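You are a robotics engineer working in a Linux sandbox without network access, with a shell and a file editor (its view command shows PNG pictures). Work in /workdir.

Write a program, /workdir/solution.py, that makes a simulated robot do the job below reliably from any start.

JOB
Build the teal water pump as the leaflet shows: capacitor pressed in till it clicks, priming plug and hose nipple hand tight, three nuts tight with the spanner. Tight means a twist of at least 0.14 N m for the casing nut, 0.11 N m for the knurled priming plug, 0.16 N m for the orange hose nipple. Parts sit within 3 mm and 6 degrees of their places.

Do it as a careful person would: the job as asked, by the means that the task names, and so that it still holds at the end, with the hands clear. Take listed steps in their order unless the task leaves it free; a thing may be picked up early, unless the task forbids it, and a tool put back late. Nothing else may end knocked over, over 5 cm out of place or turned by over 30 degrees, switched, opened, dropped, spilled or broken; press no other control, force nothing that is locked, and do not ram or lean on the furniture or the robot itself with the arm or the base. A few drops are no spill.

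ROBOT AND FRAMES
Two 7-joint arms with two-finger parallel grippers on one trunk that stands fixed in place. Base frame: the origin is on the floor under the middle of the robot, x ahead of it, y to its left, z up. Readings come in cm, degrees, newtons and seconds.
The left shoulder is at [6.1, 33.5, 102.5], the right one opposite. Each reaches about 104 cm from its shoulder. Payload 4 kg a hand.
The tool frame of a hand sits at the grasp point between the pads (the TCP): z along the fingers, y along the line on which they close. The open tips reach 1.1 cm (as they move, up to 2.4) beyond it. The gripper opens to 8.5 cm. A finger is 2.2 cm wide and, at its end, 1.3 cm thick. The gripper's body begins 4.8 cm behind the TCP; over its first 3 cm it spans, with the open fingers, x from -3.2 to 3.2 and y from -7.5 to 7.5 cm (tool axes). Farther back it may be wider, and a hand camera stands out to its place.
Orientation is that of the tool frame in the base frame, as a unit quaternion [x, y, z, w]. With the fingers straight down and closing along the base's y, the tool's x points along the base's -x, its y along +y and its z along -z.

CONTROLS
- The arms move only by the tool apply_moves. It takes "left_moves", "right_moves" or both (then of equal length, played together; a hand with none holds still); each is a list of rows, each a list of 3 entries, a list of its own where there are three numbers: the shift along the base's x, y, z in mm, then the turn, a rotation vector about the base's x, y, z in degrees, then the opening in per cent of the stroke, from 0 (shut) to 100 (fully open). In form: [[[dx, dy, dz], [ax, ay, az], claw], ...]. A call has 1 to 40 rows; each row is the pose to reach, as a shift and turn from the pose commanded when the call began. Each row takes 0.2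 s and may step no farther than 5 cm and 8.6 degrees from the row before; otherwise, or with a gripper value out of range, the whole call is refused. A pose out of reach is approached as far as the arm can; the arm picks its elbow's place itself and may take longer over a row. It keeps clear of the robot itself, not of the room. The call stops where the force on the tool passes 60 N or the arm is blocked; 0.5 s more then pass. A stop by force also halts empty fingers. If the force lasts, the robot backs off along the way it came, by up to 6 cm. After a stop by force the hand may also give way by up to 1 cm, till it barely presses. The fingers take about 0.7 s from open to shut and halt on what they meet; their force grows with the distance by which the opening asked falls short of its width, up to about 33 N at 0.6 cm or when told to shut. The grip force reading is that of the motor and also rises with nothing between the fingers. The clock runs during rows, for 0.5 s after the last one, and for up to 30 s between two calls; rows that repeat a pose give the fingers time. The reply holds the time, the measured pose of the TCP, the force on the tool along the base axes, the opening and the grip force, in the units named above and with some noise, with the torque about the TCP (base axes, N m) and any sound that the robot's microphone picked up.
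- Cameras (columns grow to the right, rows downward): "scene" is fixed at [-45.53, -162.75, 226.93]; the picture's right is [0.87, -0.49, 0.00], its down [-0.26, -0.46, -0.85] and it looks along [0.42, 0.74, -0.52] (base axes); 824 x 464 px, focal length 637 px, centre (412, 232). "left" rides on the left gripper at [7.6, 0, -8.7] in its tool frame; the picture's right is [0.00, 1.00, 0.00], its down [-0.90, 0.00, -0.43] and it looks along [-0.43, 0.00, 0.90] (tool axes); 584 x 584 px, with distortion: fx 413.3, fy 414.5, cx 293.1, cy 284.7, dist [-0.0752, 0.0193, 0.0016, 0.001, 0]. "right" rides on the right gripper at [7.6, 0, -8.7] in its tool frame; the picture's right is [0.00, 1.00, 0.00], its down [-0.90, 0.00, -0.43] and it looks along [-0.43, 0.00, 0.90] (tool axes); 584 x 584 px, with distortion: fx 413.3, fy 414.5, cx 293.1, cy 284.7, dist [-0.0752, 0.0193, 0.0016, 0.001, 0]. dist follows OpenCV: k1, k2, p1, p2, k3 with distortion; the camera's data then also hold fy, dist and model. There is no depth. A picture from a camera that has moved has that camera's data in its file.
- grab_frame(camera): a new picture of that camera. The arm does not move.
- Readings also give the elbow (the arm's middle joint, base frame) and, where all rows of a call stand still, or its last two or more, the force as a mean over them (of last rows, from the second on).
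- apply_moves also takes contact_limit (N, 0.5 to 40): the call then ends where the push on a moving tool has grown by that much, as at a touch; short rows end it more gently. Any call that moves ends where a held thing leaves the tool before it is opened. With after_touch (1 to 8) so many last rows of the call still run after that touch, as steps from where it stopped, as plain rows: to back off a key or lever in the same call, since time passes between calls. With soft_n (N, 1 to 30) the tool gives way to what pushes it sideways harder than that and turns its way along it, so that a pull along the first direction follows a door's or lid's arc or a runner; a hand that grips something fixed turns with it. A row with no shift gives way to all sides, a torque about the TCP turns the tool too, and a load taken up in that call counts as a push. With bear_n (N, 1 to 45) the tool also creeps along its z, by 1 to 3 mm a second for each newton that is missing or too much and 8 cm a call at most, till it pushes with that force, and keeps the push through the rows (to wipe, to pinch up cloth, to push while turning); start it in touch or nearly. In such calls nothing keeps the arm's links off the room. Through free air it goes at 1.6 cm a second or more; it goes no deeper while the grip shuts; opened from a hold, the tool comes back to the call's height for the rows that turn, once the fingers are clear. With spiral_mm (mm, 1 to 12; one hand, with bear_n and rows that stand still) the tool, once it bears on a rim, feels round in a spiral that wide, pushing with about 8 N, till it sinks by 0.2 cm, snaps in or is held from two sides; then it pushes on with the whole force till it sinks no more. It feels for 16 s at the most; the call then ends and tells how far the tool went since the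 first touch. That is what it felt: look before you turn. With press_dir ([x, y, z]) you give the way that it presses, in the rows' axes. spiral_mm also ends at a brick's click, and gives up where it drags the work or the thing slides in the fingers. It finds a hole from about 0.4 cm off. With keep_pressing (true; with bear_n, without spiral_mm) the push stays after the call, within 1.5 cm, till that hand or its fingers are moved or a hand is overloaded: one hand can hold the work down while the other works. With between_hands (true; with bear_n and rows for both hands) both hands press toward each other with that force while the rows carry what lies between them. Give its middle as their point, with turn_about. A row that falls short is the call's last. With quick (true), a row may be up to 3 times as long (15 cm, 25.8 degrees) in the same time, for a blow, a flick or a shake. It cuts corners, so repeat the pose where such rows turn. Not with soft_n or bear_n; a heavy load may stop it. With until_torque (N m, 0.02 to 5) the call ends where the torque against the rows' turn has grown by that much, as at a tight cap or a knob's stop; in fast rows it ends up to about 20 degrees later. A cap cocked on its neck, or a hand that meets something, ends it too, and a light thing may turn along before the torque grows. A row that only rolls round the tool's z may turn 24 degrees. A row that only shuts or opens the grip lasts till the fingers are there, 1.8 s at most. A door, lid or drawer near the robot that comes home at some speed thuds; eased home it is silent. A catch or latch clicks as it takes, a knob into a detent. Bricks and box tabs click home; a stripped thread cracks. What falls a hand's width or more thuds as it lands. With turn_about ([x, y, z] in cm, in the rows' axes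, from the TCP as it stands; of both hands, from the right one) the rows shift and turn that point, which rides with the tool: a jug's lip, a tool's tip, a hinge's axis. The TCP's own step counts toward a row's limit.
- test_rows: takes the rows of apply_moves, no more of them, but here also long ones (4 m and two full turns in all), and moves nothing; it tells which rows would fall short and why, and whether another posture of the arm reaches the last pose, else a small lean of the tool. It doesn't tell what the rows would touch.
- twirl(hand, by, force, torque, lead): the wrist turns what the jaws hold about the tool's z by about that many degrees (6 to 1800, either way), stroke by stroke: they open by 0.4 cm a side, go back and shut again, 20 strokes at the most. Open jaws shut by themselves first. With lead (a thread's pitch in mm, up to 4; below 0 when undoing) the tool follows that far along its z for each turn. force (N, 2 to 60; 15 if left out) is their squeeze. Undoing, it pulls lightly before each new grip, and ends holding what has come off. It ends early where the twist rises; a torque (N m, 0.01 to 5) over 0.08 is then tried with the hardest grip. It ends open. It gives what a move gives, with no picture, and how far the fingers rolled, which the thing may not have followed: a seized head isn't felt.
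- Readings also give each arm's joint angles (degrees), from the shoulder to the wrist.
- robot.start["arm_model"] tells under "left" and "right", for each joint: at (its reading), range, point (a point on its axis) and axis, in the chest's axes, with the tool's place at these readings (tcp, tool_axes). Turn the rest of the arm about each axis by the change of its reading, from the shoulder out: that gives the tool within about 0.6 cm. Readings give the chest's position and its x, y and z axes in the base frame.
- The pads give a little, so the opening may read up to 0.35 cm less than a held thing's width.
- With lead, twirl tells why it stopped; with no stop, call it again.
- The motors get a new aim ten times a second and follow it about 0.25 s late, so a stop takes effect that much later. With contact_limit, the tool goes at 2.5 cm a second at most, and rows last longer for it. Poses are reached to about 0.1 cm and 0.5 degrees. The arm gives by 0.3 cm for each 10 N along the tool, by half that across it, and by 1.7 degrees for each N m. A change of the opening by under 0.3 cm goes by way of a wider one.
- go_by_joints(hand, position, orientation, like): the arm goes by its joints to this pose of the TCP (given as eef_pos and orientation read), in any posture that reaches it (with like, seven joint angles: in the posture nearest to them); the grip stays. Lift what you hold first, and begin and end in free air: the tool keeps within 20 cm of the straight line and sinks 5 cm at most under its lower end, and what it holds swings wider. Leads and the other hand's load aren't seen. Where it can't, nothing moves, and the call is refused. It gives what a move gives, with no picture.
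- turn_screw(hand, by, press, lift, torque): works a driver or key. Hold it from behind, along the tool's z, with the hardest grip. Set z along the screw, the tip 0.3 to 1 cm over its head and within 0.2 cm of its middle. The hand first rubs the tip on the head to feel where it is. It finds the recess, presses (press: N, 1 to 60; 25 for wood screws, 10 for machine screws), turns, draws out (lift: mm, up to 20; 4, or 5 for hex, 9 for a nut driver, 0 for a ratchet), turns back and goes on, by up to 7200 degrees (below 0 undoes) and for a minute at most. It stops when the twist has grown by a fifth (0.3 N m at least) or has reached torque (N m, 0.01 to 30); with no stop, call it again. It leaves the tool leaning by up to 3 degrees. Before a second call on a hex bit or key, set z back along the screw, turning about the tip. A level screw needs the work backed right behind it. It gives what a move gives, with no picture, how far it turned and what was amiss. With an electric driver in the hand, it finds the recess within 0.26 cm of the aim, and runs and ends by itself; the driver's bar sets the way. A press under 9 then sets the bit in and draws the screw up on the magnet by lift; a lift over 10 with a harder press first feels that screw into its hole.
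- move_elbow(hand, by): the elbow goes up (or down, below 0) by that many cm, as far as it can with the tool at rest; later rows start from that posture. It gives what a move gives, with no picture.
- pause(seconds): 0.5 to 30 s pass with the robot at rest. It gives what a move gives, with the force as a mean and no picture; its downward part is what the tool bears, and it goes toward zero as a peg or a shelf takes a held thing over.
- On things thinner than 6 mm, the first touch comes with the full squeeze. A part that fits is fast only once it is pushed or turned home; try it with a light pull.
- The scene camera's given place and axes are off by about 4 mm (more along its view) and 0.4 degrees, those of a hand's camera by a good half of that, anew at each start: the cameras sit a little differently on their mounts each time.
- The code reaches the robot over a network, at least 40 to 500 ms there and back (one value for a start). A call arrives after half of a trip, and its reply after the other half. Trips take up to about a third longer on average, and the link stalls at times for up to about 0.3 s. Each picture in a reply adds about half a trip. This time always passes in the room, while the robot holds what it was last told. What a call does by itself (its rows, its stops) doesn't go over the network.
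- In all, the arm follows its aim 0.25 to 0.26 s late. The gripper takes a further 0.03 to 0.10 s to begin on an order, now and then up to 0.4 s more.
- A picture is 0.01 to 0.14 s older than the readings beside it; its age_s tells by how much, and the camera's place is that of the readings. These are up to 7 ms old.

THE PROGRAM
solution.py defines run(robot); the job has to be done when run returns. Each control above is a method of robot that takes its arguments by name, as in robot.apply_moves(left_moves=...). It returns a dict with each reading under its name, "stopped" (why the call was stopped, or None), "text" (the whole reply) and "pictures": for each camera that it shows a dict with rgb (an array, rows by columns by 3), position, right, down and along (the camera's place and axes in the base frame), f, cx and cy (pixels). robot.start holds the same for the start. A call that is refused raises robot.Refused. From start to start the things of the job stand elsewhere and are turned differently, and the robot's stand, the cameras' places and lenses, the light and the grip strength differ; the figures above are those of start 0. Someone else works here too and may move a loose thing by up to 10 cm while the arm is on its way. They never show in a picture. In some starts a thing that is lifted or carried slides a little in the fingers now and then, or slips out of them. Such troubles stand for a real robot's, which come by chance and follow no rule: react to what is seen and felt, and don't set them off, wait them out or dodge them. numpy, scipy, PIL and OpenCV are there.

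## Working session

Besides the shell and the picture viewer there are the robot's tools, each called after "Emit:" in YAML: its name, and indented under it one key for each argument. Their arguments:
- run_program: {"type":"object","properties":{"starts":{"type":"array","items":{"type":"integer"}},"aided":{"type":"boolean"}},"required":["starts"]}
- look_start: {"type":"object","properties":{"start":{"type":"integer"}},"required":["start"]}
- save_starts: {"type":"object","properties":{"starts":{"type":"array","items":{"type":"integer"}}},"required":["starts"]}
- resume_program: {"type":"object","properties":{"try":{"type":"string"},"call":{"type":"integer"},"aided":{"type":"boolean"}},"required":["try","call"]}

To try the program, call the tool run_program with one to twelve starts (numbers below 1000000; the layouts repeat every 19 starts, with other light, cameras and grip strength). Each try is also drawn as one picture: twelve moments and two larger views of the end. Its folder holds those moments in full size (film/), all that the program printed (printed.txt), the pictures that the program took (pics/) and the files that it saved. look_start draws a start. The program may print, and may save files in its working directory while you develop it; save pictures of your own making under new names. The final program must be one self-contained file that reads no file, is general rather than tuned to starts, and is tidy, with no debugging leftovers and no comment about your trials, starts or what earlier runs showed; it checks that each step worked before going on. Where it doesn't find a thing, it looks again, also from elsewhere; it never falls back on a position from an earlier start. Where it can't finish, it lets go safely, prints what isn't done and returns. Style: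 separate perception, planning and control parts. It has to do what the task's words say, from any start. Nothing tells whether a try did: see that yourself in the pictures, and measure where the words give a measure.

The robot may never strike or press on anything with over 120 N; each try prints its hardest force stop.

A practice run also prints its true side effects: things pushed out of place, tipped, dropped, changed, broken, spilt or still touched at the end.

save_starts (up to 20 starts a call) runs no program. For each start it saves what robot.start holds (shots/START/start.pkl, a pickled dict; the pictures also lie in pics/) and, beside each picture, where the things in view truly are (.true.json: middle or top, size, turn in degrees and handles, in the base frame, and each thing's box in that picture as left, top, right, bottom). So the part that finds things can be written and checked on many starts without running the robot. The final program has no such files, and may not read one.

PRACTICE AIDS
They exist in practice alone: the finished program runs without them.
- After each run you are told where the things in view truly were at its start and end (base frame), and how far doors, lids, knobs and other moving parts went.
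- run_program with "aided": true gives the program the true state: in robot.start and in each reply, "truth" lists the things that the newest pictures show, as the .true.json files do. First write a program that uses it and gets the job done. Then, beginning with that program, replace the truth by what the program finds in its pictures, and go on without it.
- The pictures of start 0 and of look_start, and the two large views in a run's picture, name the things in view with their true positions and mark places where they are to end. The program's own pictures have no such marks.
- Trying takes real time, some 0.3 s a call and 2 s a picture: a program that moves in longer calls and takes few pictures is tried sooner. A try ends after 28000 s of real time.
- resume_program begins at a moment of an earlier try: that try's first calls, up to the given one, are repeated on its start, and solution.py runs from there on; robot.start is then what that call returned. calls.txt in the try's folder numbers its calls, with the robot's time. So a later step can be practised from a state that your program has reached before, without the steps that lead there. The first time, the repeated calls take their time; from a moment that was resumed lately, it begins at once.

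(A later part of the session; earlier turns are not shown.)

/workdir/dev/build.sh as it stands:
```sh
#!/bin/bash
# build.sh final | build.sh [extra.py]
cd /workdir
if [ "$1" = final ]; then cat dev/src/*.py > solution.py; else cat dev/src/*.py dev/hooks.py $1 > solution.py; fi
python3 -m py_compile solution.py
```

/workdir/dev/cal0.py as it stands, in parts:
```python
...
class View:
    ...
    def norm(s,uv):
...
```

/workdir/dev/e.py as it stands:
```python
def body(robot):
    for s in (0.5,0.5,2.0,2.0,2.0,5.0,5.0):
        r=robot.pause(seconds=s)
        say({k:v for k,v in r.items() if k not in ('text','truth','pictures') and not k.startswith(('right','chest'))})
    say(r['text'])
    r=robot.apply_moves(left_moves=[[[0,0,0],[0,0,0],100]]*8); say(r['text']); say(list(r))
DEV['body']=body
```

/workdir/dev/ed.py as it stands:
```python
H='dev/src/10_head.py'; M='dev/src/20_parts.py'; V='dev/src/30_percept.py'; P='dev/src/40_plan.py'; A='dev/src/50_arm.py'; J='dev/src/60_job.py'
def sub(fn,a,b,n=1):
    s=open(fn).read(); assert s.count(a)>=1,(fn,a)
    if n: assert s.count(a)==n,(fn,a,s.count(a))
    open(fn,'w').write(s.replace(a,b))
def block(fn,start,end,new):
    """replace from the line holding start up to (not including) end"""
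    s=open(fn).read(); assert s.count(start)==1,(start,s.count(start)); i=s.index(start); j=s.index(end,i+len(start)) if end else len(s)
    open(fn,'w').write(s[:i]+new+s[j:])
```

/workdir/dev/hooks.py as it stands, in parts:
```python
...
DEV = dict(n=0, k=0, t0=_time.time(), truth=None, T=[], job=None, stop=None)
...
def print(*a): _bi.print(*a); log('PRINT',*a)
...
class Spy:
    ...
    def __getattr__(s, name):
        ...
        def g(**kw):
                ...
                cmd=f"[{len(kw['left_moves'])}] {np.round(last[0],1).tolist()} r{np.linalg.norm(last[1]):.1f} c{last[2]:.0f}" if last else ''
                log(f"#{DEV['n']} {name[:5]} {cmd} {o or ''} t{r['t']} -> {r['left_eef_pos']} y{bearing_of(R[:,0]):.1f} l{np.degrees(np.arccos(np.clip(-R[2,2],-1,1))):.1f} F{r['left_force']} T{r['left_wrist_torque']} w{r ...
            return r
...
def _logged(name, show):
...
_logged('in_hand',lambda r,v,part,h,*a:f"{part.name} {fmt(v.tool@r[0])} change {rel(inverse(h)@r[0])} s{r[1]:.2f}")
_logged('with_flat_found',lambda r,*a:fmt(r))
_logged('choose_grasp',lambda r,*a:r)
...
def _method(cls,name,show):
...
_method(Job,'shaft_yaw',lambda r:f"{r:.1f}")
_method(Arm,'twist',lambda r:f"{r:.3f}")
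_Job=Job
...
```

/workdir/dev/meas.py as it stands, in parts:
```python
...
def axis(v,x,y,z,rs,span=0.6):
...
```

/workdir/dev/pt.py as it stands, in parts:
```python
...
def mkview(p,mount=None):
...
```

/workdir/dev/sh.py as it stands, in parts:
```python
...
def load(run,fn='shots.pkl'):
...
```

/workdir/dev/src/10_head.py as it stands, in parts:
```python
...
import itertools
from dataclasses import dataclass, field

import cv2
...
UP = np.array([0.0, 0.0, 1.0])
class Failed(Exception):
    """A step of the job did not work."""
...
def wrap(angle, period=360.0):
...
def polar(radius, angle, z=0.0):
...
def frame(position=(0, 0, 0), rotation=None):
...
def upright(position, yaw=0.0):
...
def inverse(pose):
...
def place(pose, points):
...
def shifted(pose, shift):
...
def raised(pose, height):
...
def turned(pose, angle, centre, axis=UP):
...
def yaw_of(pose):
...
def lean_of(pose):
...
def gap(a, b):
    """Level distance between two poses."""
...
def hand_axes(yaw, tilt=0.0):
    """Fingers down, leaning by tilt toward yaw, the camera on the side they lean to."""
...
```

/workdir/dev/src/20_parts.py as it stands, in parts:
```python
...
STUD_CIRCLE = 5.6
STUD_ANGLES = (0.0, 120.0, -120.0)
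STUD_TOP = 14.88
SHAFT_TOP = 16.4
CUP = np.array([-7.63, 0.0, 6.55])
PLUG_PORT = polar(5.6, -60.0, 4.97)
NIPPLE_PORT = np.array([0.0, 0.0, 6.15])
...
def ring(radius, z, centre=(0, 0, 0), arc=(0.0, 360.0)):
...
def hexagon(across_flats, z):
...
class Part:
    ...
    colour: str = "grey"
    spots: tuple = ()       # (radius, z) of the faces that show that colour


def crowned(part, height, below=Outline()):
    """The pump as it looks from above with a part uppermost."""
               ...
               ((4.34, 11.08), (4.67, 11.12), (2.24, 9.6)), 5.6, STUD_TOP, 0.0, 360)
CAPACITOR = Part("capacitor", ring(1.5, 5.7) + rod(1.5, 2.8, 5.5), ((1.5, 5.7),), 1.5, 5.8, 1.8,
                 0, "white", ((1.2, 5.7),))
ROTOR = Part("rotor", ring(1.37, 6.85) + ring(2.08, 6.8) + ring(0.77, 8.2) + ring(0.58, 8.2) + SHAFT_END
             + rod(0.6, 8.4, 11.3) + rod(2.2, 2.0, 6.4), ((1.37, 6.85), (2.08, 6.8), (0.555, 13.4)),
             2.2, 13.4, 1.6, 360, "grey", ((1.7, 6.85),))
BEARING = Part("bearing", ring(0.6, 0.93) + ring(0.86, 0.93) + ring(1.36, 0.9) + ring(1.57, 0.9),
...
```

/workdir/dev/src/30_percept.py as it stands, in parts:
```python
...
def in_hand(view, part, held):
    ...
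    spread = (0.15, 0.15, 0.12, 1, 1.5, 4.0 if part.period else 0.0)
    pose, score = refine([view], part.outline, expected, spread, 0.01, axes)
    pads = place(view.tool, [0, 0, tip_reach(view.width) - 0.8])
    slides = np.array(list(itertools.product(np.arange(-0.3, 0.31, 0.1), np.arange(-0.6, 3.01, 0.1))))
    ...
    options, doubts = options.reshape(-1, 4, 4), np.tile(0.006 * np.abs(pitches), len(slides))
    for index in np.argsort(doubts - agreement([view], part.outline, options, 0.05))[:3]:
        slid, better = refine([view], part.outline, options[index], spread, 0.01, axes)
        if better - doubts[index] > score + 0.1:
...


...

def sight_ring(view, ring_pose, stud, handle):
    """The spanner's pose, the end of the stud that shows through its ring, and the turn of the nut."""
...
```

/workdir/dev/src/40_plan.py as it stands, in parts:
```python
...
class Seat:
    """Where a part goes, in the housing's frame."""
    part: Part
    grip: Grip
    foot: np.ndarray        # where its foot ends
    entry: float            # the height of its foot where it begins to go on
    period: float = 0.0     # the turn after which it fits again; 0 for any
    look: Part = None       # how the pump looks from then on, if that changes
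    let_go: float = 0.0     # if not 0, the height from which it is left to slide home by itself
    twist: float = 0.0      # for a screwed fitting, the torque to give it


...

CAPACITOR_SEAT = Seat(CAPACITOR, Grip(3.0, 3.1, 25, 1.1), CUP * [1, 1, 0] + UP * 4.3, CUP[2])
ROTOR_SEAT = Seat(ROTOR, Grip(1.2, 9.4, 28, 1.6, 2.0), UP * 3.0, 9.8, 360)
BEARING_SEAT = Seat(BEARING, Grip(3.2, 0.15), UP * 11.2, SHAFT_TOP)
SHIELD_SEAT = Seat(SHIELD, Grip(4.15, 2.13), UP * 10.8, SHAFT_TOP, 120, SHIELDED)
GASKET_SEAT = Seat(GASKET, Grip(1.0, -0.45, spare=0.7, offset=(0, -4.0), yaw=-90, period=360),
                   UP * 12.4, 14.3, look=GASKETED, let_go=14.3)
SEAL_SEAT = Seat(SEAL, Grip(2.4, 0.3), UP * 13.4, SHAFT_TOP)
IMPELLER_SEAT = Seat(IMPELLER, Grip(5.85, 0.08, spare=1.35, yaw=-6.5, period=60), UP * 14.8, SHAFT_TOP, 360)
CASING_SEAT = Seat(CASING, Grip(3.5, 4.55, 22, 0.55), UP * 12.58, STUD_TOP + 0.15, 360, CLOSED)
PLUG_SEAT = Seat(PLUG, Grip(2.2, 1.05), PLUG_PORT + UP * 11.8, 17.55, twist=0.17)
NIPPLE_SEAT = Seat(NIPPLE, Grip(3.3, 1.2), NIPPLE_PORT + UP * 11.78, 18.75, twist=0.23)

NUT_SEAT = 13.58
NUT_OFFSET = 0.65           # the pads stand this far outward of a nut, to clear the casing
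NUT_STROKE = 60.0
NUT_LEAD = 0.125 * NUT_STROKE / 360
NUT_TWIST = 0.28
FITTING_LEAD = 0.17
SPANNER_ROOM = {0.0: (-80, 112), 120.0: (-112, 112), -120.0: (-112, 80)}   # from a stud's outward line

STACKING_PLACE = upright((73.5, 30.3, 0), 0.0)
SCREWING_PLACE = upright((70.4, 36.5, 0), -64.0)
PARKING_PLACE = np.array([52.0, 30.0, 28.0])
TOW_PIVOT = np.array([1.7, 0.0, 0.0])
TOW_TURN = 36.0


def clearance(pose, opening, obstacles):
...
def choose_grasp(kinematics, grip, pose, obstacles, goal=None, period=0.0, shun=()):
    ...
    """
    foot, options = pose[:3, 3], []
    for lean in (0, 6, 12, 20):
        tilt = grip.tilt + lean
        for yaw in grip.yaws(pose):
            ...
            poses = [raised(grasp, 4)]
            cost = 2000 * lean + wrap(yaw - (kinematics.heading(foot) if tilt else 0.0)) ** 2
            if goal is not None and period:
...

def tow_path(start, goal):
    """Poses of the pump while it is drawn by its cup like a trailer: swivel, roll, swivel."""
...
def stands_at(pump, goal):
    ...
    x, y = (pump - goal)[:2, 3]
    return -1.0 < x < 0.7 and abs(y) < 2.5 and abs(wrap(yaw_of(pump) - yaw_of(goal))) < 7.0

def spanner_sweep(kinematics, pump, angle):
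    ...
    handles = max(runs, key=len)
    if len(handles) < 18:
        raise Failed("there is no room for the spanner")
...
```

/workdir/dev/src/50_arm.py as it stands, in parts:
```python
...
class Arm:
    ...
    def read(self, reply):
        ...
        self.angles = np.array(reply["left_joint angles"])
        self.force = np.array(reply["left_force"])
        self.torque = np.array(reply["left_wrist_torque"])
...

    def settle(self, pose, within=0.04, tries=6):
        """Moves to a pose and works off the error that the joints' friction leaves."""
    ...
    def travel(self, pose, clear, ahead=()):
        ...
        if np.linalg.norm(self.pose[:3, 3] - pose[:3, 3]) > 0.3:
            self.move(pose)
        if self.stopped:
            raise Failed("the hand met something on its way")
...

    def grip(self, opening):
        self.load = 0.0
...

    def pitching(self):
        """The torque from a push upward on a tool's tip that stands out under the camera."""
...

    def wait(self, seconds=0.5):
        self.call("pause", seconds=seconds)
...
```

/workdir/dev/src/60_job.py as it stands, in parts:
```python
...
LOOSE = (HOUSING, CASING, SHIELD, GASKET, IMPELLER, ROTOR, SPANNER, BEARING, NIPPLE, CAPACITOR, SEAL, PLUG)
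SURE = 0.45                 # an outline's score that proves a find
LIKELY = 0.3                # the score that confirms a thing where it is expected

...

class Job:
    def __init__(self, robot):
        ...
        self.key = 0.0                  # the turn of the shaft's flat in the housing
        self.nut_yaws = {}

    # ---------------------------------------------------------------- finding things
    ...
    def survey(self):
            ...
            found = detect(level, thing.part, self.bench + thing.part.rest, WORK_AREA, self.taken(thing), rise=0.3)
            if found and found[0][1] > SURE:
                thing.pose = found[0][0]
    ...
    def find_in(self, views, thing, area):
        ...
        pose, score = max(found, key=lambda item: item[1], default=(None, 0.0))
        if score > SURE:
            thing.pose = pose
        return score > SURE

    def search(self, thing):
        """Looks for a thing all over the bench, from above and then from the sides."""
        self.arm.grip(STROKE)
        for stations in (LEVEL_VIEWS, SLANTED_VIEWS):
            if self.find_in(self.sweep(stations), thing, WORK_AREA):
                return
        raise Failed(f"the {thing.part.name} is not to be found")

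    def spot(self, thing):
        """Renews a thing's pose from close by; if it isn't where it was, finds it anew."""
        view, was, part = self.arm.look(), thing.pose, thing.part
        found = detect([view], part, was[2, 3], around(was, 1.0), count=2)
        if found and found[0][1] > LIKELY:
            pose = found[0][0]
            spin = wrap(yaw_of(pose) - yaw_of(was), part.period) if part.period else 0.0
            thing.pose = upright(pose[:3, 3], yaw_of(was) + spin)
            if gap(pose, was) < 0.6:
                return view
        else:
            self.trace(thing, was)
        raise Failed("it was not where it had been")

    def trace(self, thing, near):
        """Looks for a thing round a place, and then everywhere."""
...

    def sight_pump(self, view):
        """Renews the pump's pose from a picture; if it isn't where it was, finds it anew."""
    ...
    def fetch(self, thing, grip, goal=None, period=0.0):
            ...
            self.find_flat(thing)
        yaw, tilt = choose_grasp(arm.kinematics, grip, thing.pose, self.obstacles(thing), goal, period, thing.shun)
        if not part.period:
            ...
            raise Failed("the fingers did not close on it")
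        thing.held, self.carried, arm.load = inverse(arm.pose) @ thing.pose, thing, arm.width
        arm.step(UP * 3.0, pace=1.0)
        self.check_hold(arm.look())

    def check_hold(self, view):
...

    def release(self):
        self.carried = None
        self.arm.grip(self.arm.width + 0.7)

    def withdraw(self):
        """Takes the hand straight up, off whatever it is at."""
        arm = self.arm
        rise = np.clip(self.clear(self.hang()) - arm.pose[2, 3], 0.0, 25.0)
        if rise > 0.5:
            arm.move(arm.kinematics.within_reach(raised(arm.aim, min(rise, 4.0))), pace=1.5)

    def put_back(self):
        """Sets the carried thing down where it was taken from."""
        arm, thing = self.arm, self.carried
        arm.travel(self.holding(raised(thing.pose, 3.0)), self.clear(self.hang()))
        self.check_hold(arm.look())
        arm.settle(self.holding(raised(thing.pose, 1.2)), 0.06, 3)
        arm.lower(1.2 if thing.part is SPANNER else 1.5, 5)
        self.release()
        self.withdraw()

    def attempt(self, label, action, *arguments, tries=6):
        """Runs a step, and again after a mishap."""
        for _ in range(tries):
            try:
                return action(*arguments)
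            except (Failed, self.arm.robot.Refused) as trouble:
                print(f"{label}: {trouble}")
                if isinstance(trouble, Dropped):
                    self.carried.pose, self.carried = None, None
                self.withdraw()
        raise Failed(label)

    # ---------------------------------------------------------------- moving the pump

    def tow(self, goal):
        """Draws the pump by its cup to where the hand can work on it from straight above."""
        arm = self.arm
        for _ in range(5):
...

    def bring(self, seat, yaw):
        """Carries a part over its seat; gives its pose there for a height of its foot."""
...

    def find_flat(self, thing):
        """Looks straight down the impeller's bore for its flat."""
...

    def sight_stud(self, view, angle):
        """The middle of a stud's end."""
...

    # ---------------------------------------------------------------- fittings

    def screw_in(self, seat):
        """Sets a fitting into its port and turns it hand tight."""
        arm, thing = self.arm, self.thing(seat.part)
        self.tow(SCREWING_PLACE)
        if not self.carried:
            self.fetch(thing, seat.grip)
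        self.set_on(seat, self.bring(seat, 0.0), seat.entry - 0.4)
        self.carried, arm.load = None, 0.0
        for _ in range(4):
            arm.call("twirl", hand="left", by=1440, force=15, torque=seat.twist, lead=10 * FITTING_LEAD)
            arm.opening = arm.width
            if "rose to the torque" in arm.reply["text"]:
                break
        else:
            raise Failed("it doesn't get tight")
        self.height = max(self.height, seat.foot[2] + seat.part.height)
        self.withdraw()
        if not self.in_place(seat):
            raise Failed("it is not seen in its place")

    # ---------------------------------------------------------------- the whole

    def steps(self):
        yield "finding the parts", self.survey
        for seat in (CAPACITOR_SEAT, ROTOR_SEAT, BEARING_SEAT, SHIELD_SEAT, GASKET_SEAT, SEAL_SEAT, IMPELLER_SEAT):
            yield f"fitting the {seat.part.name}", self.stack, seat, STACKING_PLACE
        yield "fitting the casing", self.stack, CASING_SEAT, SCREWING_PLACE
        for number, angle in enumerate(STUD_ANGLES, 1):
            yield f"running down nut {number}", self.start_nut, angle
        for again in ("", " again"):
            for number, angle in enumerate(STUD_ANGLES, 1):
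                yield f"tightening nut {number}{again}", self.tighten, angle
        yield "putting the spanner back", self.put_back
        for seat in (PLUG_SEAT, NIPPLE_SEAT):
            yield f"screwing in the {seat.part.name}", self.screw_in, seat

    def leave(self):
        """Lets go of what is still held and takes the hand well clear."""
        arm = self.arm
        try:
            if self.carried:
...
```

```bash
cd /workdir; cp -r dev/src dev/src_v2; cat > /tmp/ed1.py <<'EOF'
exec(open('dev/ed.py').read())
# ---- parts
sub(M,'''    spots: tuple = ()       # (radius, z) of the faces that show that colour
''','''    spots: tuple = ()       # (radius, z) of the faces that show that colour
    skirt: Outline = field(default_factory=Outline)     # edges that show only while it is held
    sure: float = 0.43      # the score of its outline that proves a find
''')
sub(M,'''CAPACITOR = Part("capacitor", ring(1.5, 5.7) + rod(1.5, 2.8, 5.5), ((1.5, 5.7),), 1.5, 5.8, 1.8,
                 0, "white", ((1.2, 5.7),))''','''CAPACITOR = Part("capacitor", ring(1.48, 5.7) + rod(1.5, 2.8, 5.5), ((1.48, 5.7),), 1.5, 5.8, 1.8,
                 0, "white", ((1.2, 5.7),), ring(1.5, 0.05, arc=(-50, 50)) + ring(1.5, 0.05, arc=(-45, 45)))''')
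sub(M,'''ring(0.58, 8.2) + SHAFT_END
''','''ring(0.58, 8.2) + ring(0.555, 13.4)
''')
sub(M,'''2.2, 13.4, 1.6, 360, "grey", ((1.7, 6.85),))''','''2.2, 13.4, 1.6, 0, "grey", ((1.7, 6.85),), sure=0.35)''')
# ---- perception
sub(V,'''    pose, score = refine([view], part.outline, expected, spread, 0.01, axes)
    pads''','''    outline = part.outline + part.skirt
    pose, score = refine([view], outline, expected, spread, 0.01, axes)
    pads''')
sub(V,'agreement([view], part.outline, options, 0.05))[:3]','agreement([view], outline, options, 0.05))[:3]')
sub(V,'refine([view], part.outline, options[index], spread, 0.01, axes)','refine([view], outline, options[index], spread, 0.01, axes)')
block(V,'def sight_ring(',None,'''def shaft_flat(views, rotor):
    """The direction of the flat on the shaft's end."""
    fits = [refine(views, SHAFT_END, turned(rotor, a, rotor[:3, 3]), (0.15, 0.15, 0, 0, 0, 25))
            for a in range(0, 360, 40)]
    return yaw_of(max(fits, key=lambda fit: fit[1])[0])


def sight_ring(view, spanner, stud):
    """The spanner's pose, the end of the stud that shows through its ring, and the turn of the nut."""
    spanner = refine([view], SPANNER_RING, spanner, (0.15, 0.15, 0.1, 0, 0, 0), 0.01)[0]
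    end, score = refine([view], STUD_END, frame(stud), (0.3, 0.3, 0, 0, 0, 0))
    if score < 0.45:
        return None
    yaws = np.arange(0, 60, 2.0)
    nuts = [upright(end[:3, 3] - UP * (STUD_TOP - NUT_SEAT), yaw) for yaw in yaws]
    wave = agreement([view], hexagon(1.3, 0.3), nuts, 0.02) @ np.exp(6j * np.radians(yaws))
    return spanner, end[:3, 3], float(np.angle(wave, deg=True) / 6)


''')
EOF
python3 /tmp/ed1.py; (python3 /tmp/t.py 025_start1 025_start2 025_start5 025_start6 025_start8 > /tmp/o1 2>&1 &  python3 /tmp/t.py 025_start9 025_start10 025_start11 025_start12 025_start13 > /tmp/o2 2>&1; wait); cat /tmp/o1 /tmp/o2
cat > /tmp/t3.py <<'EOF'
exec(open('dev/pt.py').read())
import re
for run,ks in (('024_start0',(34,35)),('024_start3',(34,35)),('024_start4',(35,36)),('024_start7',(36,37)),('025_start1',(63,64)),('025_start10',(50,51)),('025_start12',(44,45)),('025_start12',(48,49)),('025_start2',(40,41)),('025_start5',(40,41)),('025_start9',(42,43))):
    S=load(run); vs=[mkview(S[k]) for k in ks]
    tr=[t for k in range(ks[1]+1) for t in S[k]['truth'] or [] if t['name']=='pump rotor'][-1]
    t=time.time(); y=shaft_flat(vs,frame((*tr['centre'][:2],77.0))); print(run,round(y,1),tr['yaw']+90,round(time.time()-t,2))
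EOF
python3 /tmp/t3.py
```

```text
025_start1 11 capacitor tight 0.72 final 0.78 [-0.02  0.04  0.02] [0.  0.1 0. ] [([71.5, 3.0, 81.7], 0)] [71.53  3.01 78.85]
025_start1 12 capacitor tight 0.75 final 0.72 [ 0.06 -0.01  0.01] [-0.5 -0.1 -0.2] [([59.6, 30.2, 94.2], 1)] [59.59 30.16 91.38]
025_start1 13 capacitor tight 0.73 final 0.79 [0.02 0.04 0.02] [0.1 0.  0.1] [([65.9, 30.3, 92.7], 1)] [65.93 30.31 89.87]
025_start2 11 capacitor tight 0.71 final 0.68 [ 0.   -0.05  0.11] [0.2 0.2 0.1] [([67.7, 3.5, 81.6], 0)] [67.76  3.46 78.91]
025_start2 12 capacitor tight 0.28 final 0.64 [-0.07 -0.04 -1.55] [0.4 0.5 0.2] [([59.8, 29.9, 92.7], 2)] [59.93 29.88 89.93]
025_start2 13 capacitor tight 0.29 final 0.64 [-0.05 -0.04 -1.58] [0.4 0.4 0.2] [([66.3, 30.0, 92.8], 2)] [66.2  29.94 89.94]
025_start5 11 capacitor tight 0.67 final 0.76 [0.01 0.02 0.04] [0.2 0.1 0.1] [([69.4, 4.0, 81.6], 0)] [69.33  4.02 78.83]
025_start5 12 capacitor tight 0.74 final 0.76 [-0.02  0.04 -0.03] [0.4 0.2 0.2] [([59.6, 30.2, 94.3], 1)] [59.51 30.21 91.4 ]
025_start5 13 capacitor tight 0.82 final 0.86 [-0.    0.    0.04] [0.  0.2 0. ] [([66.2, 30.4, 92.7], 1)] [66.07 30.34 89.91]
025_start6 11 capacitor tight 0.69 final 0.78 [ 0.07 -0.    0.05] [0.1 0.2 0. ] [([68.9, 2.3, 81.7], 0)] [68.92  2.23 78.92]
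025_start6 12 capacitor tight 0.72 final 0.71 [-0.03  0.   -0.02] [0.5 0.4 0.2] [([59.4, 30.2, 94.2], 0)] [59.41 30.17 91.42]
025_start6 13 capacitor tight 0.72 final 0.80 [ 0.04 -0.05  0.03] [0.1 0.3 0.1] [([66.3, 30.4, 93.1], 6)] [66.56 30.26 90.31]
025_start8 11 capacitor tight 0.69 final 0.77 [ 0.01 -0.04 -0.01] [0.2 0.1 0.1] [([69.7, 4.1, 81.7], 0)] [69.67  4.06 78.86]
025_start8 12 capacitor tight 0.72 final 0.80 [-0.08 -0.04 -0.01] [0.4 0.2 0.2] [([59.5, 30.2, 94.4], 1)] [59.46 30.2  91.52]
025_start8 13 capacitor tight 0.81 final 0.85 [-0.05 -0.04  0.02] [0.3 0.2 0.1] [([66.3, 30.3, 93.1], 5)] [66.5  30.24 90.29]
025_start9 11 capacitor tight 0.76 final 0.80 [-0.01 -0.01  0.11] [ 0.2 -0.1  0.1] [([68.8, 6.0, 81.7], 0)] [68.78  5.95 78.83]
025_start9 12 capacitor tight 0.70 final 0.77 [-0.04 -0.02  0.12] [0.2 0.1 0.1] [([59.7, 30.2, 94.2], 0)] [59.7  30.15 91.39]
025_start9 13 capacitor tight 0.73 final 0.79 [-0.   -0.02  0.12] [0.2 0.1 0.1] [([66.3, 30.3, 92.6], 1)] [66.33 30.22 89.84]
025_start10 11 capacitor tight 0.68 final 0.75 [ 0.03 -0.04  0.  ] [0.  0.2 0. ] [([68.0, 5.3, 81.7], 0)] [67.96  5.33 78.94]
025_start10 12 capacitor tight 0.74 final 0.82 [ 0.03 -0.01  0.09] [0.  0.2 0. ] [([59.6, 30.3, 94.2], 1)] [59.59 30.24 91.45]
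025_start10 13 capacitor tight 0.79 final 0.83 [ 0.03 -0.    0.02] [-0.2  0.1 -0.1] [([66.0, 30.1, 92.7], 1)] [65.98 30.13 89.94]
025_start10 48 shaft seal tight 0.48 final 0.48 [-0.21 -0.02  0.14] [0.2 1.2 0. ] [([73.7, 30.2, 92.4], 3)] [73.62 30.26 91.57]
025_start11 11 capacitor tight 0.71 final 0.78 [-0.03  0.    0.06] [-0.3  0.2 -0.1] [([68.9, 4.3, 81.6], 0)] [68.9   4.33 78.84]
025_start11 12 capacitor tight 0.74 final 0.76 [0.   0.   0.06] [-0.3  0.2 -0.2] [([59.7, 30.3, 94.2], 0)] [59.7  30.33 91.46]
025_start11 13 capacitor tight 0.74 final 0.80 [0.01 0.01 0.09] [-0.1  0.4 -0. ] [([66.1, 30.3, 92.7], 1)] [66.09 30.32 89.93]
025_start12 11 capacitor tight 0.65 final 0.75 [-0.   -0.02  0.05] [-0.3  0.1 -0.1] [([68.4, 5.4, 81.7], 0)] [68.34  5.37 78.82]
025_start12 12 capacitor tight 0.66 final 0.71 [ 0.02 -0.02  0.08] [-0.2  0.2 -0.1] [([59.7, 30.2, 94.2], 1)] [59.62 30.19 91.44]
025_start12 13 capacitor tight 0.68 final 0.78 [ 0.02 -0.02  0.05] [-0.2  0.  -0.1] [([66.0, 30.3, 92.8], 1)] [65.91 30.2  89.96]
025_start13 11 capacitor tight 0.67 final 0.76 [-0.01 -0.03  0.05] [0.3 0.2 0.1] [([71.3, 6.1, 81.6], 0)] [71.33  6.05 78.79]
025_start13 12 capacitor tight 0.75 final 0.70 [-0.01 -0.03  0.01] [0.6 0.2 0.3] [([59.7, 30.2, 94.3], 1)] [59.65 30.14 91.43]
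025_start13 13 capacitor tight 0.81 final 0.82 [-0.   -0.07  0.03] [0.3 0.1 0.1] [([66.2, 30.4, 93.0], 1)] [66.19 30.35 90.18]
024_start0 11.5 10.0 0.37
024_start3 -0.2 -2.0 0.35
024_start4 16.9 16.0 0.42
024_start7 -3.8 -6.0 0.33
025_start1 12.9 11.0 0.35
025_start10 7.6 5.0 0.33
025_start12 -4.2 -6.0 0.47
025_start12 -5.2 -6.0 0.38
025_start2 8.1 5.0 0.35
025_start5 -1.9 -4.0 0.31
025_start9 0.9 -1.0 0.31
```

```bash
cd /workdir; cat > /tmp/ed2.py <<'EOF'
exec(open('dev/ed.py').read())
sub(H,'from dataclasses import dataclass, field\n','from dataclasses import dataclass, field, replace\n')
# ---- planning
sub(P,'''    let_go: float = 0.0     # if not 0, the height from which it is left to slide home by itself
''','''    reach: float = 0.0      # if not 0, the height down to which its foot is carried
    slack: float = 0.3      # how far short of that it may stop
''')
block(P,'CAPACITOR_SEAT =','PARKING_PLACE','''CAPACITOR_SEAT = Seat(CAPACITOR, Grip(3.0, 3.1, 25, 1.1), CUP * [1, 1, 0] + UP * 4.3, CUP[2])
ROTOR_SEAT = Seat(ROTOR, Grip(1.2, 9.4, 28, 1.6, 2.0), UP * 3.0, 9.8)
BEARING_SEAT = Seat(BEARING, Grip(3.2, 0.15), UP * 11.2, SHAFT_TOP)
SHIELD_SEAT = Seat(SHIELD, Grip(4.15, 2.13), UP * 10.8, SHAFT_TOP, 120, SHIELDED)
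GASKET_SEAT = Seat(GASKET, Grip(1.0, -0.45, spare=0.7, offset=(0, -4.0), yaw=-90, period=360),
                   UP * 12.4, 13.9, look=GASKETED, reach=14.15)
SEAL_SEAT = Seat(SEAL, Grip(2.4, 0.3), UP * 13.4, SHAFT_TOP)
IMPELLER_SEAT = Seat(IMPELLER, Grip(5.85, 0.08, spare=1.35, yaw=-6.5, period=60), UP * 14.8, SHAFT_TOP, 360)
CASING_SEAT = Seat(CASING, Grip(3.5, 4.55, 22, 0.55), UP * 12.58, STUD_TOP + 0.15, 360, CLOSED)
PLUG_SEAT = Seat(PLUG, Grip(2.2, 1.05), PLUG_PORT + UP * 11.8, 17.55, reach=17.3, slack=0.17, twist=0.17)
NIPPLE_SEAT = Seat(NIPPLE, Grip(3.3, 1.2), NIPPLE_PORT + UP * 11.78, 18.75, reach=18.45, slack=0.17, twist=0.23)

NUT_FOOT = 13.58
NUT_SEATS = {angle: Seat(NUT, Grip(1.3, 0.1, spare=1.0, period=60), polar(STUD_CIRCLE, angle, NUT_FOOT),
                         STUD_TOP, 180, reach=14.33, slack=0.22) for angle in STUD_ANGLES}
NUT_OFFSET = 0.6            # the pads stand this far outward of a nut that they turn, to clear the casing
NUT_STROKE = 60.0
NUT_STROKES = 36            # from the start of the thread to the seat
NUT_SHUT, NUT_LOOSE = 0.9, 1.9
NUT_TWIST = 0.26
SPANNER_PLAY = 12.0         # how far the spanner turns on a nut that is already tight
SPANNER_ROOM = {0.0: (-80, 112), 120.0: (-112, 112), -120.0: (-112, 80)}   # from a stud's outward line
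FITTING_LEAD = 0.17

STACKING_PLACE = upright((73.5, 30.3, 0), 0.0)
SCREWING_PLACE = upright((69.9, 36.5, 0), -66.0)
''')
sub(P,'''    foot, options = pose[:3, 3], []
''','''    foot, options = pose[:3, 3], []
    heading = kinematics.heading(foot) if period else max(0.0, kinematics.heading(foot))
''')
sub(P,'wrap(yaw - (kinematics.heading(foot) if tilt else 0.0)) ** 2','wrap(yaw - heading * bool(tilt)) ** 2')
sub(P,'''-1.0 < x < 0.7 and abs(y) < 2.5 and abs(wrap(yaw_of(pump) - yaw_of(goal))) < 7.0''','''-0.8 < x < 0.7 and abs(y) < 2.2 and abs(wrap(yaw_of(pump) - yaw_of(goal))) < 5.5''')
sub(P,'''def tow_path(''','''def nut_hand(centre, outward):
    """The hand's pose at the start of a stroke on a nut, with its tips just over the casing's ear."""
    grip = Grip(1.3, NUT_FOOT + 0.16, offset=(NUT_OFFSET if abs(wrap(outward)) < 90 else -NUT_OFFSET, 0))
    return grip.pose(centre, wrap(outward, 180) + NUT_STROKE / 2)


def nut_stroke(start, centre, done=0.0, rows=3):
    """Waypoints that turn a nut, with a light push onto its thread."""
    return arc(raised(start, -0.04), centre, -done, -NUT_STROKE, rows, NUT_SHUT)


def nut_regrip(start, centre):
    """Waypoints that open the fingers, turn them back and shut them on the next pair of flats."""
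    back = arc(start, centre, -NUT_STROKE, 0, 3, NUT_LOOSE)
    return [(nut_stroke(start, centre)[-1][0], NUT_LOOSE), *back, back[-1], (start, NUT_SHUT)]


def tow_path(''')
sub(P,'if len(handles) < 18:','if len(handles) < 31:')
sub(V,'NUT_SEAT)','NUT_FOOT)')
# ---- arm
sub(A,'''np.array(reply["left_force"])''','''np.array(reply.get("left_mean force", reply["left_force"]))''')
sub(A,'''    def settle(self''','''    def orbit(self, centre, angle, hold=0):
        """Turns the hand about an upright axis."""
        waypoints = arc(self.aim, centre, 0, angle, 1 + int(abs(angle) / 6), self.opening)
        return self.follow(waypoints + waypoints[-1:] * hold)

    def settle(self''')
sub(A,'''            self.move(pose)
        if self.stopped:''','''            self.move(pose, pace=0.5, contact_limit=12)
        if self.stopped:''')
sub(A,'''    def grip(self''','''    def feel(self, force):
        """Presses down, feels round in a small spiral for the way in, and pushes on."""
        row = [[0, 0, 0], [0, 0, 0], 100 * self.opening / STROKE]
        self.call("apply_moves", left_moves=[row] * 3, bear_n=force, spiral_mm=2.5, press_dir=[0, 0, -1])

    def grip(self''')
block(A,'    def pitching(','    def wait(','')
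EOF
python3 /tmp/ed2.py
cat > /tmp/ed3.py <<'EOF'
exec(open('dev/ed.py').read())
sub(J,'''SURE = 0.45                 # an outline's score that proves a find
LIKELY = 0.3                # the score that confirms a thing where it is expected''','''LIKELY = 0.3                # an outline's score that confirms a thing where it is expected''')
block(J,'    part: Part\n','class Job','''    part: Part
    pose: np.ndarray = None
    held: np.ndarray = None
    near: np.ndarray = None     # where it was lost from sight
    home: np.ndarray = None     # where it was first taken from
    shun: tuple = ()            # yaws of the hand at which the fingers met something beside it


''')
sub(J,'''        self.nut_yaws = {}
''','''        self.strokes = 0                # made on the nut in work
        self.spanner_turns = []
''')
sub(J,'found[0][1] > SURE:','found[0][1] > thing.part.sure:')
sub(J,'''        if score > SURE:
            thing.pose = pose
        return score > SURE
''','''        if score > thing.part.sure:
            thing.pose = pose
        return score > thing.part.sure
''')
block(J,'    def search(','    def spot(','''    def search(self, thing):
        """Looks for a thing round where it was lost, then all over the bench from above and from the sides."""
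        arm = self.arm
        arm.grip(STROKE)
        if thing.near is not None:
            pose = view_pose(np.r_[thing.near[:2, 3], self.bench], 28)
            arm.travel(arm.kinematics.within_reach(pose), self.clear())
            if self.find_in([arm.look()], thing, around(thing.near, 13.0)):
                return
        for stations in (LEVEL_VIEWS, SLANTED_VIEWS):
            if self.find_in(self.sweep(stations), thing, WORK_AREA):
                return
        raise Failed(f"the {thing.part.name} is not to be found")

    def lose(self, thing, near):
        thing.pose, thing.near, thing.shun = None, near, ()

''')
sub(J,'''            self.trace(thing, was)
''','''            self.lose(thing, was)
''')
sub(J,'''"""Renews a thing's pose from close by; if it isn't where it was, finds it anew."""''','''"""Renews a thing's pose from close by."""''')
block(J,'    def trace(','    def sight_pump(','')
sub(J,'''        yaw, tilt = choose_grasp(''','''        if abs(thing.pose[2, 3] - self.bench - part.rest) > 0.2:
            grip = replace(grip, low=max(grip.low, 0.05))
        yaw, tilt = choose_grasp(''')
sub(J,'''        thing.held, self.carried, arm.load = inverse(arm.pose) @ thing.pose, thing, arm.width
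''','''        thing.held, self.carried, arm.load = inverse(arm.pose) @ thing.pose, thing, arm.width
        if thing.home is None:
            thing.home = thing.pose
''')
block(J,'    def release(','    def withdraw(','''    def release(self):
        self.carried = None
        self.arm.grip(self.arm.width + 0.7)

    def part_with(self):
        """Notes that the carried thing is no longer in the hand, and where that was."""
        self.lose(self.carried, self.arm.pose @ self.carried.held)
        self.carried, self.arm.load = None, 0.0

''')
block(J,'    def put_back(','    # ---------------------------------------------------------------- moving','''    def put_back(self):
        """Sets the carried thing down where it was first taken from."""
        arm, thing = self.arm, self.carried
        arm.travel(arm.kinematics.within_reach(self.holding(raised(thing.home, 3.0))), self.clear(self.hang()))
        self.check_hold(arm.look())
        arm.settle(self.holding(raised(thing.home, 1.2)), 0.06, 3)
        arm.lower(1.2 if thing.part is SPANNER else 1.5, 5)
        self.release()
        thing.pose = thing.home
        self.withdraw()

    def attempt(self, label, action, *arguments, tries=7):
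        """Runs a step, and again after a mishap; every other time with a fresh grip."""
        for count in range(tries):
            try:
                if count:
                    self.withdraw()
                    if self.carried and count % 2 == 0:
                        self.put_back()
                return action(*arguments)
            except (Failed, self.arm.robot.Refused) as trouble:
                print(f"{label}: {trouble}")
                if isinstance(trouble, Dropped):
                    self.part_with()
        raise Failed(label)

''')
block(J,'    def bring(','    def find_flat(','''    def bring(self, seat, key):
        """Carries a part over its seat; gives its pose there for a height of its foot.

        key: its turn in the housing, if that matters.
        """
        arm, part = self.arm, seat.part
        yaw = yaw_of(arm.pose @ self.carried.held)
        if seat.period:
            in_fingers = yaw - yaw_of(arm.pose)
            yaw = in_fingers + wrap(yaw_of(self.pump) + key - in_fingers, seat.period)
        else:
            yaw = np.clip(yaw, -20, 20)
        yaw -= yaw_of(self.pump)

        def above(height):
            return self.pump @ upright([*seat.foot[:2], height], yaw)

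        passing = self.height + 0.8
        ahead = [self.holding(above(passing)), self.holding(above(seat.foot[2]))]
        if self.look is CLOSED:
            self.find_pump()
            arm.travel(self.holding(above(seat.entry + 2.5)), self.clear(self.hang()), ahead[1:])
        else:
            arm.travel(standoff(ahead[0], 5.0 + part.radius), self.clear(self.hang()), ahead)
            view = arm.look()
            self.sight_pump(view)
            self.check_hold(view)
            arm.move(self.holding(above(passing)))
        view = arm.look()
        self.check_hold(view)
        if part is NUT:
            self.sight_stud(view, above(STUD_TOP))
        return above

    def set_on(self, seat, key=0.0):
        """Brings the carried part to the pump and lowers it into its seat."""
        arm, above = self.arm, self.bring(seat, key)
        depth = seat.reach or seat.foot[2]
        arm.move(self.holding(above(seat.entry + 1.0)), pace=1.5)
        arm.settle(self.holding(above(seat.entry + 0.25)), 0.045, 4)
        arm.heard = ""
        if depth > seat.entry:
            return
        if self.foot_height() > depth + 1.2:
            arm.lower(self.foot_height() - depth - 0.7, 6, 0.2)
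        for push in (lambda: arm.lower(self.foot_height() - depth + 0.6, 5, 0.08),
                     lambda: arm.lower(self.foot_height() - depth + 0.6, 10, 0.08), lambda: arm.feel(8)):
            push()
            if self.foot_height() < depth + seat.slack:
                return
        arm.move(self.holding(above(max(seat.entry + 1.0, self.foot_height()))), pace=0.8)
        raise Failed("it stops short of its seat")

    def in_place(self, seat):
        """Looks whether a part sits in its place."""
        view = self.overview()
        spin = 3 if seat.part.period else 0
        expected = self.pump @ frame(seat.foot)
        if seat.part.period:
            expected = best_yaw([view], seat.part.outline, expected, min(seat.part.period, 60))
        pose, score = refine([view], seat.part.outline, expected, (0.3, 0.3, 0.5, 2, 2, spin), 0.005)
        if (score < seat.part.sure or gap(pose, expected) > 0.3 or pose[2, 3] > expected[2, 3] + 0.4
                or lean_of(pose) > 5):
            return False
        self.things.remove(self.thing(seat.part))
        self.height = max(self.height, seat.foot[2] + seat.part.height)
        self.look = seat.look or self.look
        return True

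    def shaft_yaw(self):
        """The turn of the shaft's flat in the housing, seen against the black seal."""
        views = []
        for side in (3.2, -3.2):
            self.arm.travel(view_pose(place(self.pump, [0, side, SHAFT_TOP]), 14.5), self.bench + SHAFT_TOP + 2.5)
            views.append(self.arm.look())
        return wrap(shaft_flat(views, self.pump @ frame(ROTOR_SEAT.foot)) - yaw_of(self.pump))

    def stack(self, seat, station):
        """Puts one part of the stack into its place."""
        arm, part = self.arm, seat.part
        thing = self.thing(part)
        if thing.pose is None and part is not CAPACITOR and self.in_place(seat):
            return
        self.tow(station)
        if not self.carried:
            self.key = self.shaft_yaw() if part is IMPELLER else 0.0
            self.fetch(thing, seat.grip, self.pump @ upright(seat.foot, self.key), seat.period)
        self.set_on(seat, self.key)
        if part is CAPACITOR:
            self.press_home()
        if 3 < abs(self.key) < 40:
            play = np.copysign(5.0, self.key)
            arm.orbit(self.pump[:3, 3], -self.key - play)
            arm.orbit(self.pump[:3, 3], play)
        self.part_with()
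        self.release()
        self.height = max(self.height, seat.foot[2] + part.height)
        self.withdraw()
        if not self.in_place(seat):
            raise Failed("it is not seen in its place")

''')
block(J,'    def sight_stud(','    # ---------------------------------------------------------------- fittings','''    def sight_stud(self, view, expected):
        """Corrects the pump's place by the end of one stud."""
        pose, score = refine([view], STUD_END, expected, (0.2, 0.2, 0, 0, 0, 0), 0.02)
        if score > 0.4:
            self.pump = shifted(self.pump, (pose - expected)[:3, 3])

    def nut_on(self, angle):
        """The axis of the nut that is seen on a stud, or None."""
        stud = frame(self.stud(angle, 14.0))
        found = detect([self.overview()], NUT, stud[2, 3], around(stud, 0.6), count=2, rise=0.4)
        return self.stud(angle) if found and found[0][1] > NUT.sure else None

    def fit_nut(self, angle):
        """Sets a nut on a stud and runs it down with the fingers until it just bears."""
        arm, thing = self.arm, self.thing(NUT)
        self.tow(SCREWING_PLACE)
        centre = self.nut_on(angle) if thing.pose is None else None
        if centre is None:
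            if not self.carried:
                self.fetch(thing, NUT_SEATS[angle].grip)
            self.set_on(NUT_SEATS[angle], angle + yaw_of(arm.pose @ thing.held) - yaw_of(arm.pose))
            centre = np.r_[(arm.pose @ thing.held)[:2, 3], self.bench]
            self.strokes = 0
            self.part_with()
        self.run_down(centre, nut_hand(centre, yaw_of(self.pump) + angle))
        self.things.remove(thing)
        self.withdraw()

    def run_down(self, centre, start):
        """Turns a nut down stroke by stroke: fast at first, then feeling for its seat."""
        arm = self.arm
        arm.grip(NUT_LOOSE + 0.3)
        if np.linalg.norm((start - arm.pose)[:3, 3]) > 2.0:
            arm.travel(raised(start, 2.5), self.clear(), [start, turned(start, -NUT_STROKE, centre)])
        if arm.move(start, pace=0.3, contact_limit=6):
            raise Failed("the fingers met something beside the nut")
        arm.grip(NUT_SHUT)
        limit = self.strokes + NUT_STROKES + 20
        while self.strokes < limit:
            if abs(arm.width - 1.35) > 0.3:
                raise Failed("it is not between the fingers")
            if self.strokes < NUT_STROKES - 10:
                if arm.follow((nut_stroke(start, centre) + nut_regrip(start, centre)) * 4, quick=True):
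                    raise Failed("the fingers met something beside the nut")
                self.strokes += 4
            elif self.turn_until_firm(start, centre):
                arm.grip(NUT_LOOSE + 0.3)
                return
            else:
                arm.follow(nut_regrip(start, centre), quick=True)
                self.strokes += 1
        raise Failed("it doesn't take the thread")

    def turn_until_firm(self, start, centre):
        """One stroke on a nut; tells whether it has met resistance, and again right after a fresh grip."""
        arm, done, spin = self.arm, 0.0, 7.6
        while done < NUT_STROKE - 2:
            if not arm.follow(nut_stroke(start, centre, done, 1 + int((NUT_STROKE - done) / spin)), until_torque=0.06):
                break
            before, done = done, -wrap(yaw_of(arm.pose) - yaw_of(start))
            if spin < 7 and done - before < 12:
                return True
            spin = 4.0
            arm.grip(NUT_LOOSE - 0.3)
            arm.grip(NUT_SHUT)
        return False

    def aim_ring(self, angle, first):
        """Brings the spanner's ring square over a nut, as early in the sweep as the nut's corners allow."""
        arm, thing = self.arm, self.carried
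        for count in range(7):
            view = arm.look()
            if count == 0:
                self.check_hold(view)
            sight = sight_ring(view, arm.pose @ thing.held, self.stud(angle, STUD_TOP))
            if sight is None:
                self.find_pump()
                raise Failed("the stud doesn't show through the ring")
            spanner, stud, corner = sight
            thing.held = inverse(view.tool) @ spanner
            self.pump = shifted(self.pump, stud - self.stud(angle, STUD_TOP))
            limit = first + np.copysign(1.5, wrap(yaw_of(spanner) - first + 30))
            askew = wrap(limit - (limit - corner) % 60 - yaw_of(spanner))
            miss = (stud - spanner[:3, 3]) * [1, 1, 0]
            if np.linalg.norm(miss) < 0.05 and abs(askew) < 1.5:
                return
            arm.orbit(spanner[:3, 3], askew)
            arm.step(0.8 * miss, hold=3)

    def ring_on(self, angle, first):
        """Lowers the spanner's ring round a nut, and tries anew if it lands on top."""
        arm = self.arm
        for _ in range(3):
            self.aim_ring(angle, first)
            free = arm.force[2]
            arm.step(-UP * (self.foot_height() - 14.4), pace=0.2, hold=3)
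            while arm.force[2] - free < 1.4:
                if self.foot_height() < NUT_FOOT + 0.25:
                    return
                arm.step(-UP * 0.15, hold=3)
            self.ring_off()
        raise Failed("the ring doesn't go on")

    def ring_off(self):
        self.arm.step(UP * (STUD_TOP + 0.3 - self.foot_height()), pace=0.4, hold=1)

    def pull(self, centre, last):
        """Turns the spanner in small steps; tells how far, and whether the nut holds the twist."""
        arm, total, twist = self.arm, 0.0, 0.0
        while twist < NUT_TWIST and wrap(yaw_of(arm.aim @ self.carried.held) - last) > 0:
            step = 3.0 if twist < 0.09 else 1.5
            arm.orbit(centre, -step, hold=3)
            total, twist = total + step, arm.twist(centre)
            if twist > NUT_TWIST:
                arm.wait()
                twist = (twist + arm.twist(centre)) / 2
        arm.orbit(centre, 1.0 + 8 * max(twist, 0.0))
        return total, twist >= NUT_TWIST

    def tighten(self, angle):
        """Turns a nut with the spanner until it is tight; tells how far it turned."""
        arm, thing = self.arm, self.thing(SPANNER)
        self.tow(SCREWING_PLACE)
        if self.carried and abs(thing.held[2, 0]) > 0.06:
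            self.put_back()
        if not self.carried:
            self.fetch(thing, SPANNER_GRIP)
        first, last = spanner_sweep(arm.kinematics, self.pump, angle)
        hovers = [self.holding(upright(self.stud(angle, STUD_TOP + 0.3), a)) for a in (first - 30, first, last)]
        arm.travel(hovers[0], self.clear(), hovers[1:])
        total = 0.0
        for _ in range(10):
            self.ring_on(angle, first)
            turn_made, tight = self.pull(self.stud(angle), last)
            total += turn_made
            self.ring_off()
            if tight:
                self.withdraw()
                return total
        raise Failed("it doesn't get tight")

    def tighten_next(self):
        self.spanner_turns.append(self.tighten(STUD_ANGLES[len(self.spanner_turns) % 3]))

    def tighten_all(self):
        """Goes round the nuts until the other two have stayed tight since the last one was drawn down."""
        turns = self.spanner_turns
        while len(turns) < 5 or (max(turns[-2:]) > SPANNER_PLAY and len(turns) < 12):
            self.attempt("tightening a nut", self.tighten_next)

    def stow_spanner(self):
        if not self.carried and self.thing(SPANNER).pose is None:
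            self.fetch(self.thing(SPANNER), SPANNER_GRIP)
        if self.carried:
            self.put_back()

''')
block(J,'    def screw_in(',None,'''    def screw_in(self, seat):
        """Sets a fitting into its port and turns it hand tight."""
        arm, thing = self.arm, self.thing(seat.part)
        self.tow(SCREWING_PLACE)
        if not self.carried:
            self.fetch(thing, seat.grip)
        self.set_on(seat)
        self.part_with()
        self.height = max(self.height, seat.entry + seat.part.height)
        stops = 0
        for _ in range(5):
            arm.call("twirl", hand="left", by=1440, force=15, torque=seat.twist, lead=10 * FITTING_LEAD)
            arm.opening = arm.width
            stops = stops + 1 if "rose to the torque" in arm.reply["text"] else 0
            if stops == 2:
                break
        else:
            raise Failed("it doesn't get tight")
        self.withdraw()
        if not self.in_place(seat):
            raise Failed("it is not seen in its place")

    # ---------------------------------------------------------------- the whole

    def steps(self):
        yield "finding the parts", self.survey
        for seat in (CAPACITOR_SEAT, ROTOR_SEAT, BEARING_SEAT, SHIELD_SEAT, GASKET_SEAT, SEAL_SEAT, IMPELLER_SEAT):
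            yield f"fitting the {seat.part.name}", self.stack, seat, STACKING_PLACE
        yield "fitting the casing", self.stack, CASING_SEAT, SCREWING_PLACE
        for number, angle in enumerate(STUD_ANGLES, 1):
            yield f"running down nut {number}", self.fit_nut, angle
        yield "tightening the nuts", self.tighten_all
        yield "putting the spanner back", self.stow_spanner
        for seat in (PLUG_SEAT, NIPPLE_SEAT):
            yield f"screwing in the {seat.part.name}", self.screw_in, seat

    def park(self):
        """Sets down what is still held and takes the hand well clear."""
        if self.carried:
            self.put_back()
        self.arm.travel(frame(PARKING_PLACE + UP * self.bench, hand_axes(0)), self.clear())


def run(robot):
    job = Job(robot)
    steps = list(job.steps())
    try:
        while steps:
            job.attempt(*steps[0])
            del steps[0]
        print("The pump is built.")
    except Failed:
        print("Not done: " + "; ".join(label for label, *_ in steps))
    try:
        job.attempt("taking the hand away", job.park, tries=3)
    except Failed:
        print("The hand could not be taken away.")
''')
sub(J,'''        while len(turns) < 5 or (max(turns[-2:]) > SPANNER_PLAY and len(turns) < 12):
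            self.attempt("tightening a nut", self.tighten_next)
''','''        while len(turns) < 5 or (max(turns[-2:]) > SPANNER_PLAY and len(turns) < 12):
            turns.append(self.tighten(STUD_ANGLES[len(turns) % 3]))
''')
block(J,'    def tighten_next(','    def tighten_all(','')
EOF
python3 /tmp/ed3.py; grep -n "SURE\|NUT_SEAT\b\|let_go\|trace(" dev/src/*.py; python3 -m pyflakes --version 2>/dev/null; : > dev/e.py; dev/build.sh final; python3 -c "import solution"
```

```text
(no output)
```

```bash
cd /workdir; python3 - <<'EOF'
exec(open('dev/ed.py').read())
sub(J,'NUT_FOOT + 0.25:','NUT_FOOT + 0.2:')
s=open('dev/hooks.py').read()
s=s.replace("F{r['left_force']} T","F{r['left_force']}{'M'+str(r['left_mean force']) if 'left_mean force' in r else ''} T")
s=s.replace("_logged('with_flat_found'","_logged('sight_ring',lambda r,*a:r and f\"corner {r[2]:.1f} askew {wrap(r[2]-yaw_of(r[0]),60):.1f} miss {np.round(r[1]-r[0][:3,3],2)}\")\n_logged('with_flat_found'")
s=s.replace("_method(Arm,'twist'","_method(Job,'tighten',lambda r:f\"TURNED {r:.1f} call {DEV['n']} real {_time.time()-DEV['t0']:.0f}\")\n_method(Job,'pull',lambda r:r)\n_method(Job,'run_down',lambda r:f\"STROKES {DEV['job'].strokes}\")\n_method(Arm,'twist'")
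open('dev/hooks.py','w').write(s)
EOF
ls shots; ls shots/1/pics; python3 -c "
import json;d=json.load(open('/workdir/shots/1/pics/'+sorted(__import__('os').listdir('/workdir/shots/1/pics'))[2]));print(str(d)[:900])"; grep -h "truly" -r runs/025_start1/printed.txt | head -2; grep -m1 "picture 0" runs/025_start1/log.txt
```

```text
0
1
10
11
12
13
14
15
16
17
18
2
3
4
5
6
7
8
9
000_left.json
000_left.png
000_left.true.json
000_right.json
000_right.png
000_right.true.json
000_scene.json
000_scene.png
000_scene.true.json
{'time_s': 0.0, 'things': [{'name': 'teal pump housing', 'centre': [76.6, 29.7, 81.4], 'size': [11.6, 16.0, 14.9], 'yaw': -90.0, 'tilt': 0, 'foot_top_z': [74.0, 88.9], 'box': [97, 407, 236, 575]}, {'name': 'pump rotor', 'centre': [72.4, 55.5, 82.3], 'size': [4.4, 4.4, 13.4], 'yaw': -82.0, 'tilt': 0, 'foot_top_z': [75.6, 89.0], 'box': [392, 417, 455, 537]}, {'name': 'pump bearing', 'centre': [56.2, 42.8, 75.5], 'size': [3.2, 3.2, 1.0], 'yaw': -87.0, 'tilt': 0, 'foot_top_z': [75.0, 76.0], 'box': [281, 274, 314, 308]}, {'name': 'end shield', 'centre': [71.0, 43.2, 75.3], 'size': [11.8, 11.4, 2.6], 'yaw': -92.0, 'tilt': 0, 'foot_top_z': [74.0, 76.6], 'box': [247, 363, 356, 448]}, {'name': 'red gasket', 'centre': [55.8, 52.0, 76.1], 'size': [9.0, 9.0, 0.2], 'yaw': -87.0, 'tilt': 0, 'foot_top_z': [76.0, 76.2], 'box': [347, 245, 443, 332]}, {'name': 'shaft seal', 'centre': [56.5, 36.8, 75.7], '
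#4 picture 0 T housing [76.6,29.7,81.4] y-90.0 t0; rotor [72.4,55.5,82.3] y-82.0 t0; bearing [56.2,42.8,75.5] y-87.0 t0; shield [71.0,43.2,75.3] y-92.0 t0; gasket [55.8,52.0,76.1] y-87.0 t0; seal [56.5,36.8,75.7] y-87.0 t0; impeller [56.8,29.8,75.7] y-87.0 t0; casing [83.2,14.4,77.1] y-94.0 t0; capacitor [71.5,3.0,78.7] y-89.0 t0; nut [62.6,19.6,75.5] y-93.0 t0; nut [62.4,15.1,75.5] y-93.0 t0; plug [71.2,16.7,76.1] y-89.0 t0; nipple [71.3,10.3,77.2] y-89.0 t0; board [56.2,42.0,75.0] y-87.0 t0; rest [72.4,55.5,75.3] y-82.0 t0; holder [62.4,15.1,74.7] y-93.0 t0
```

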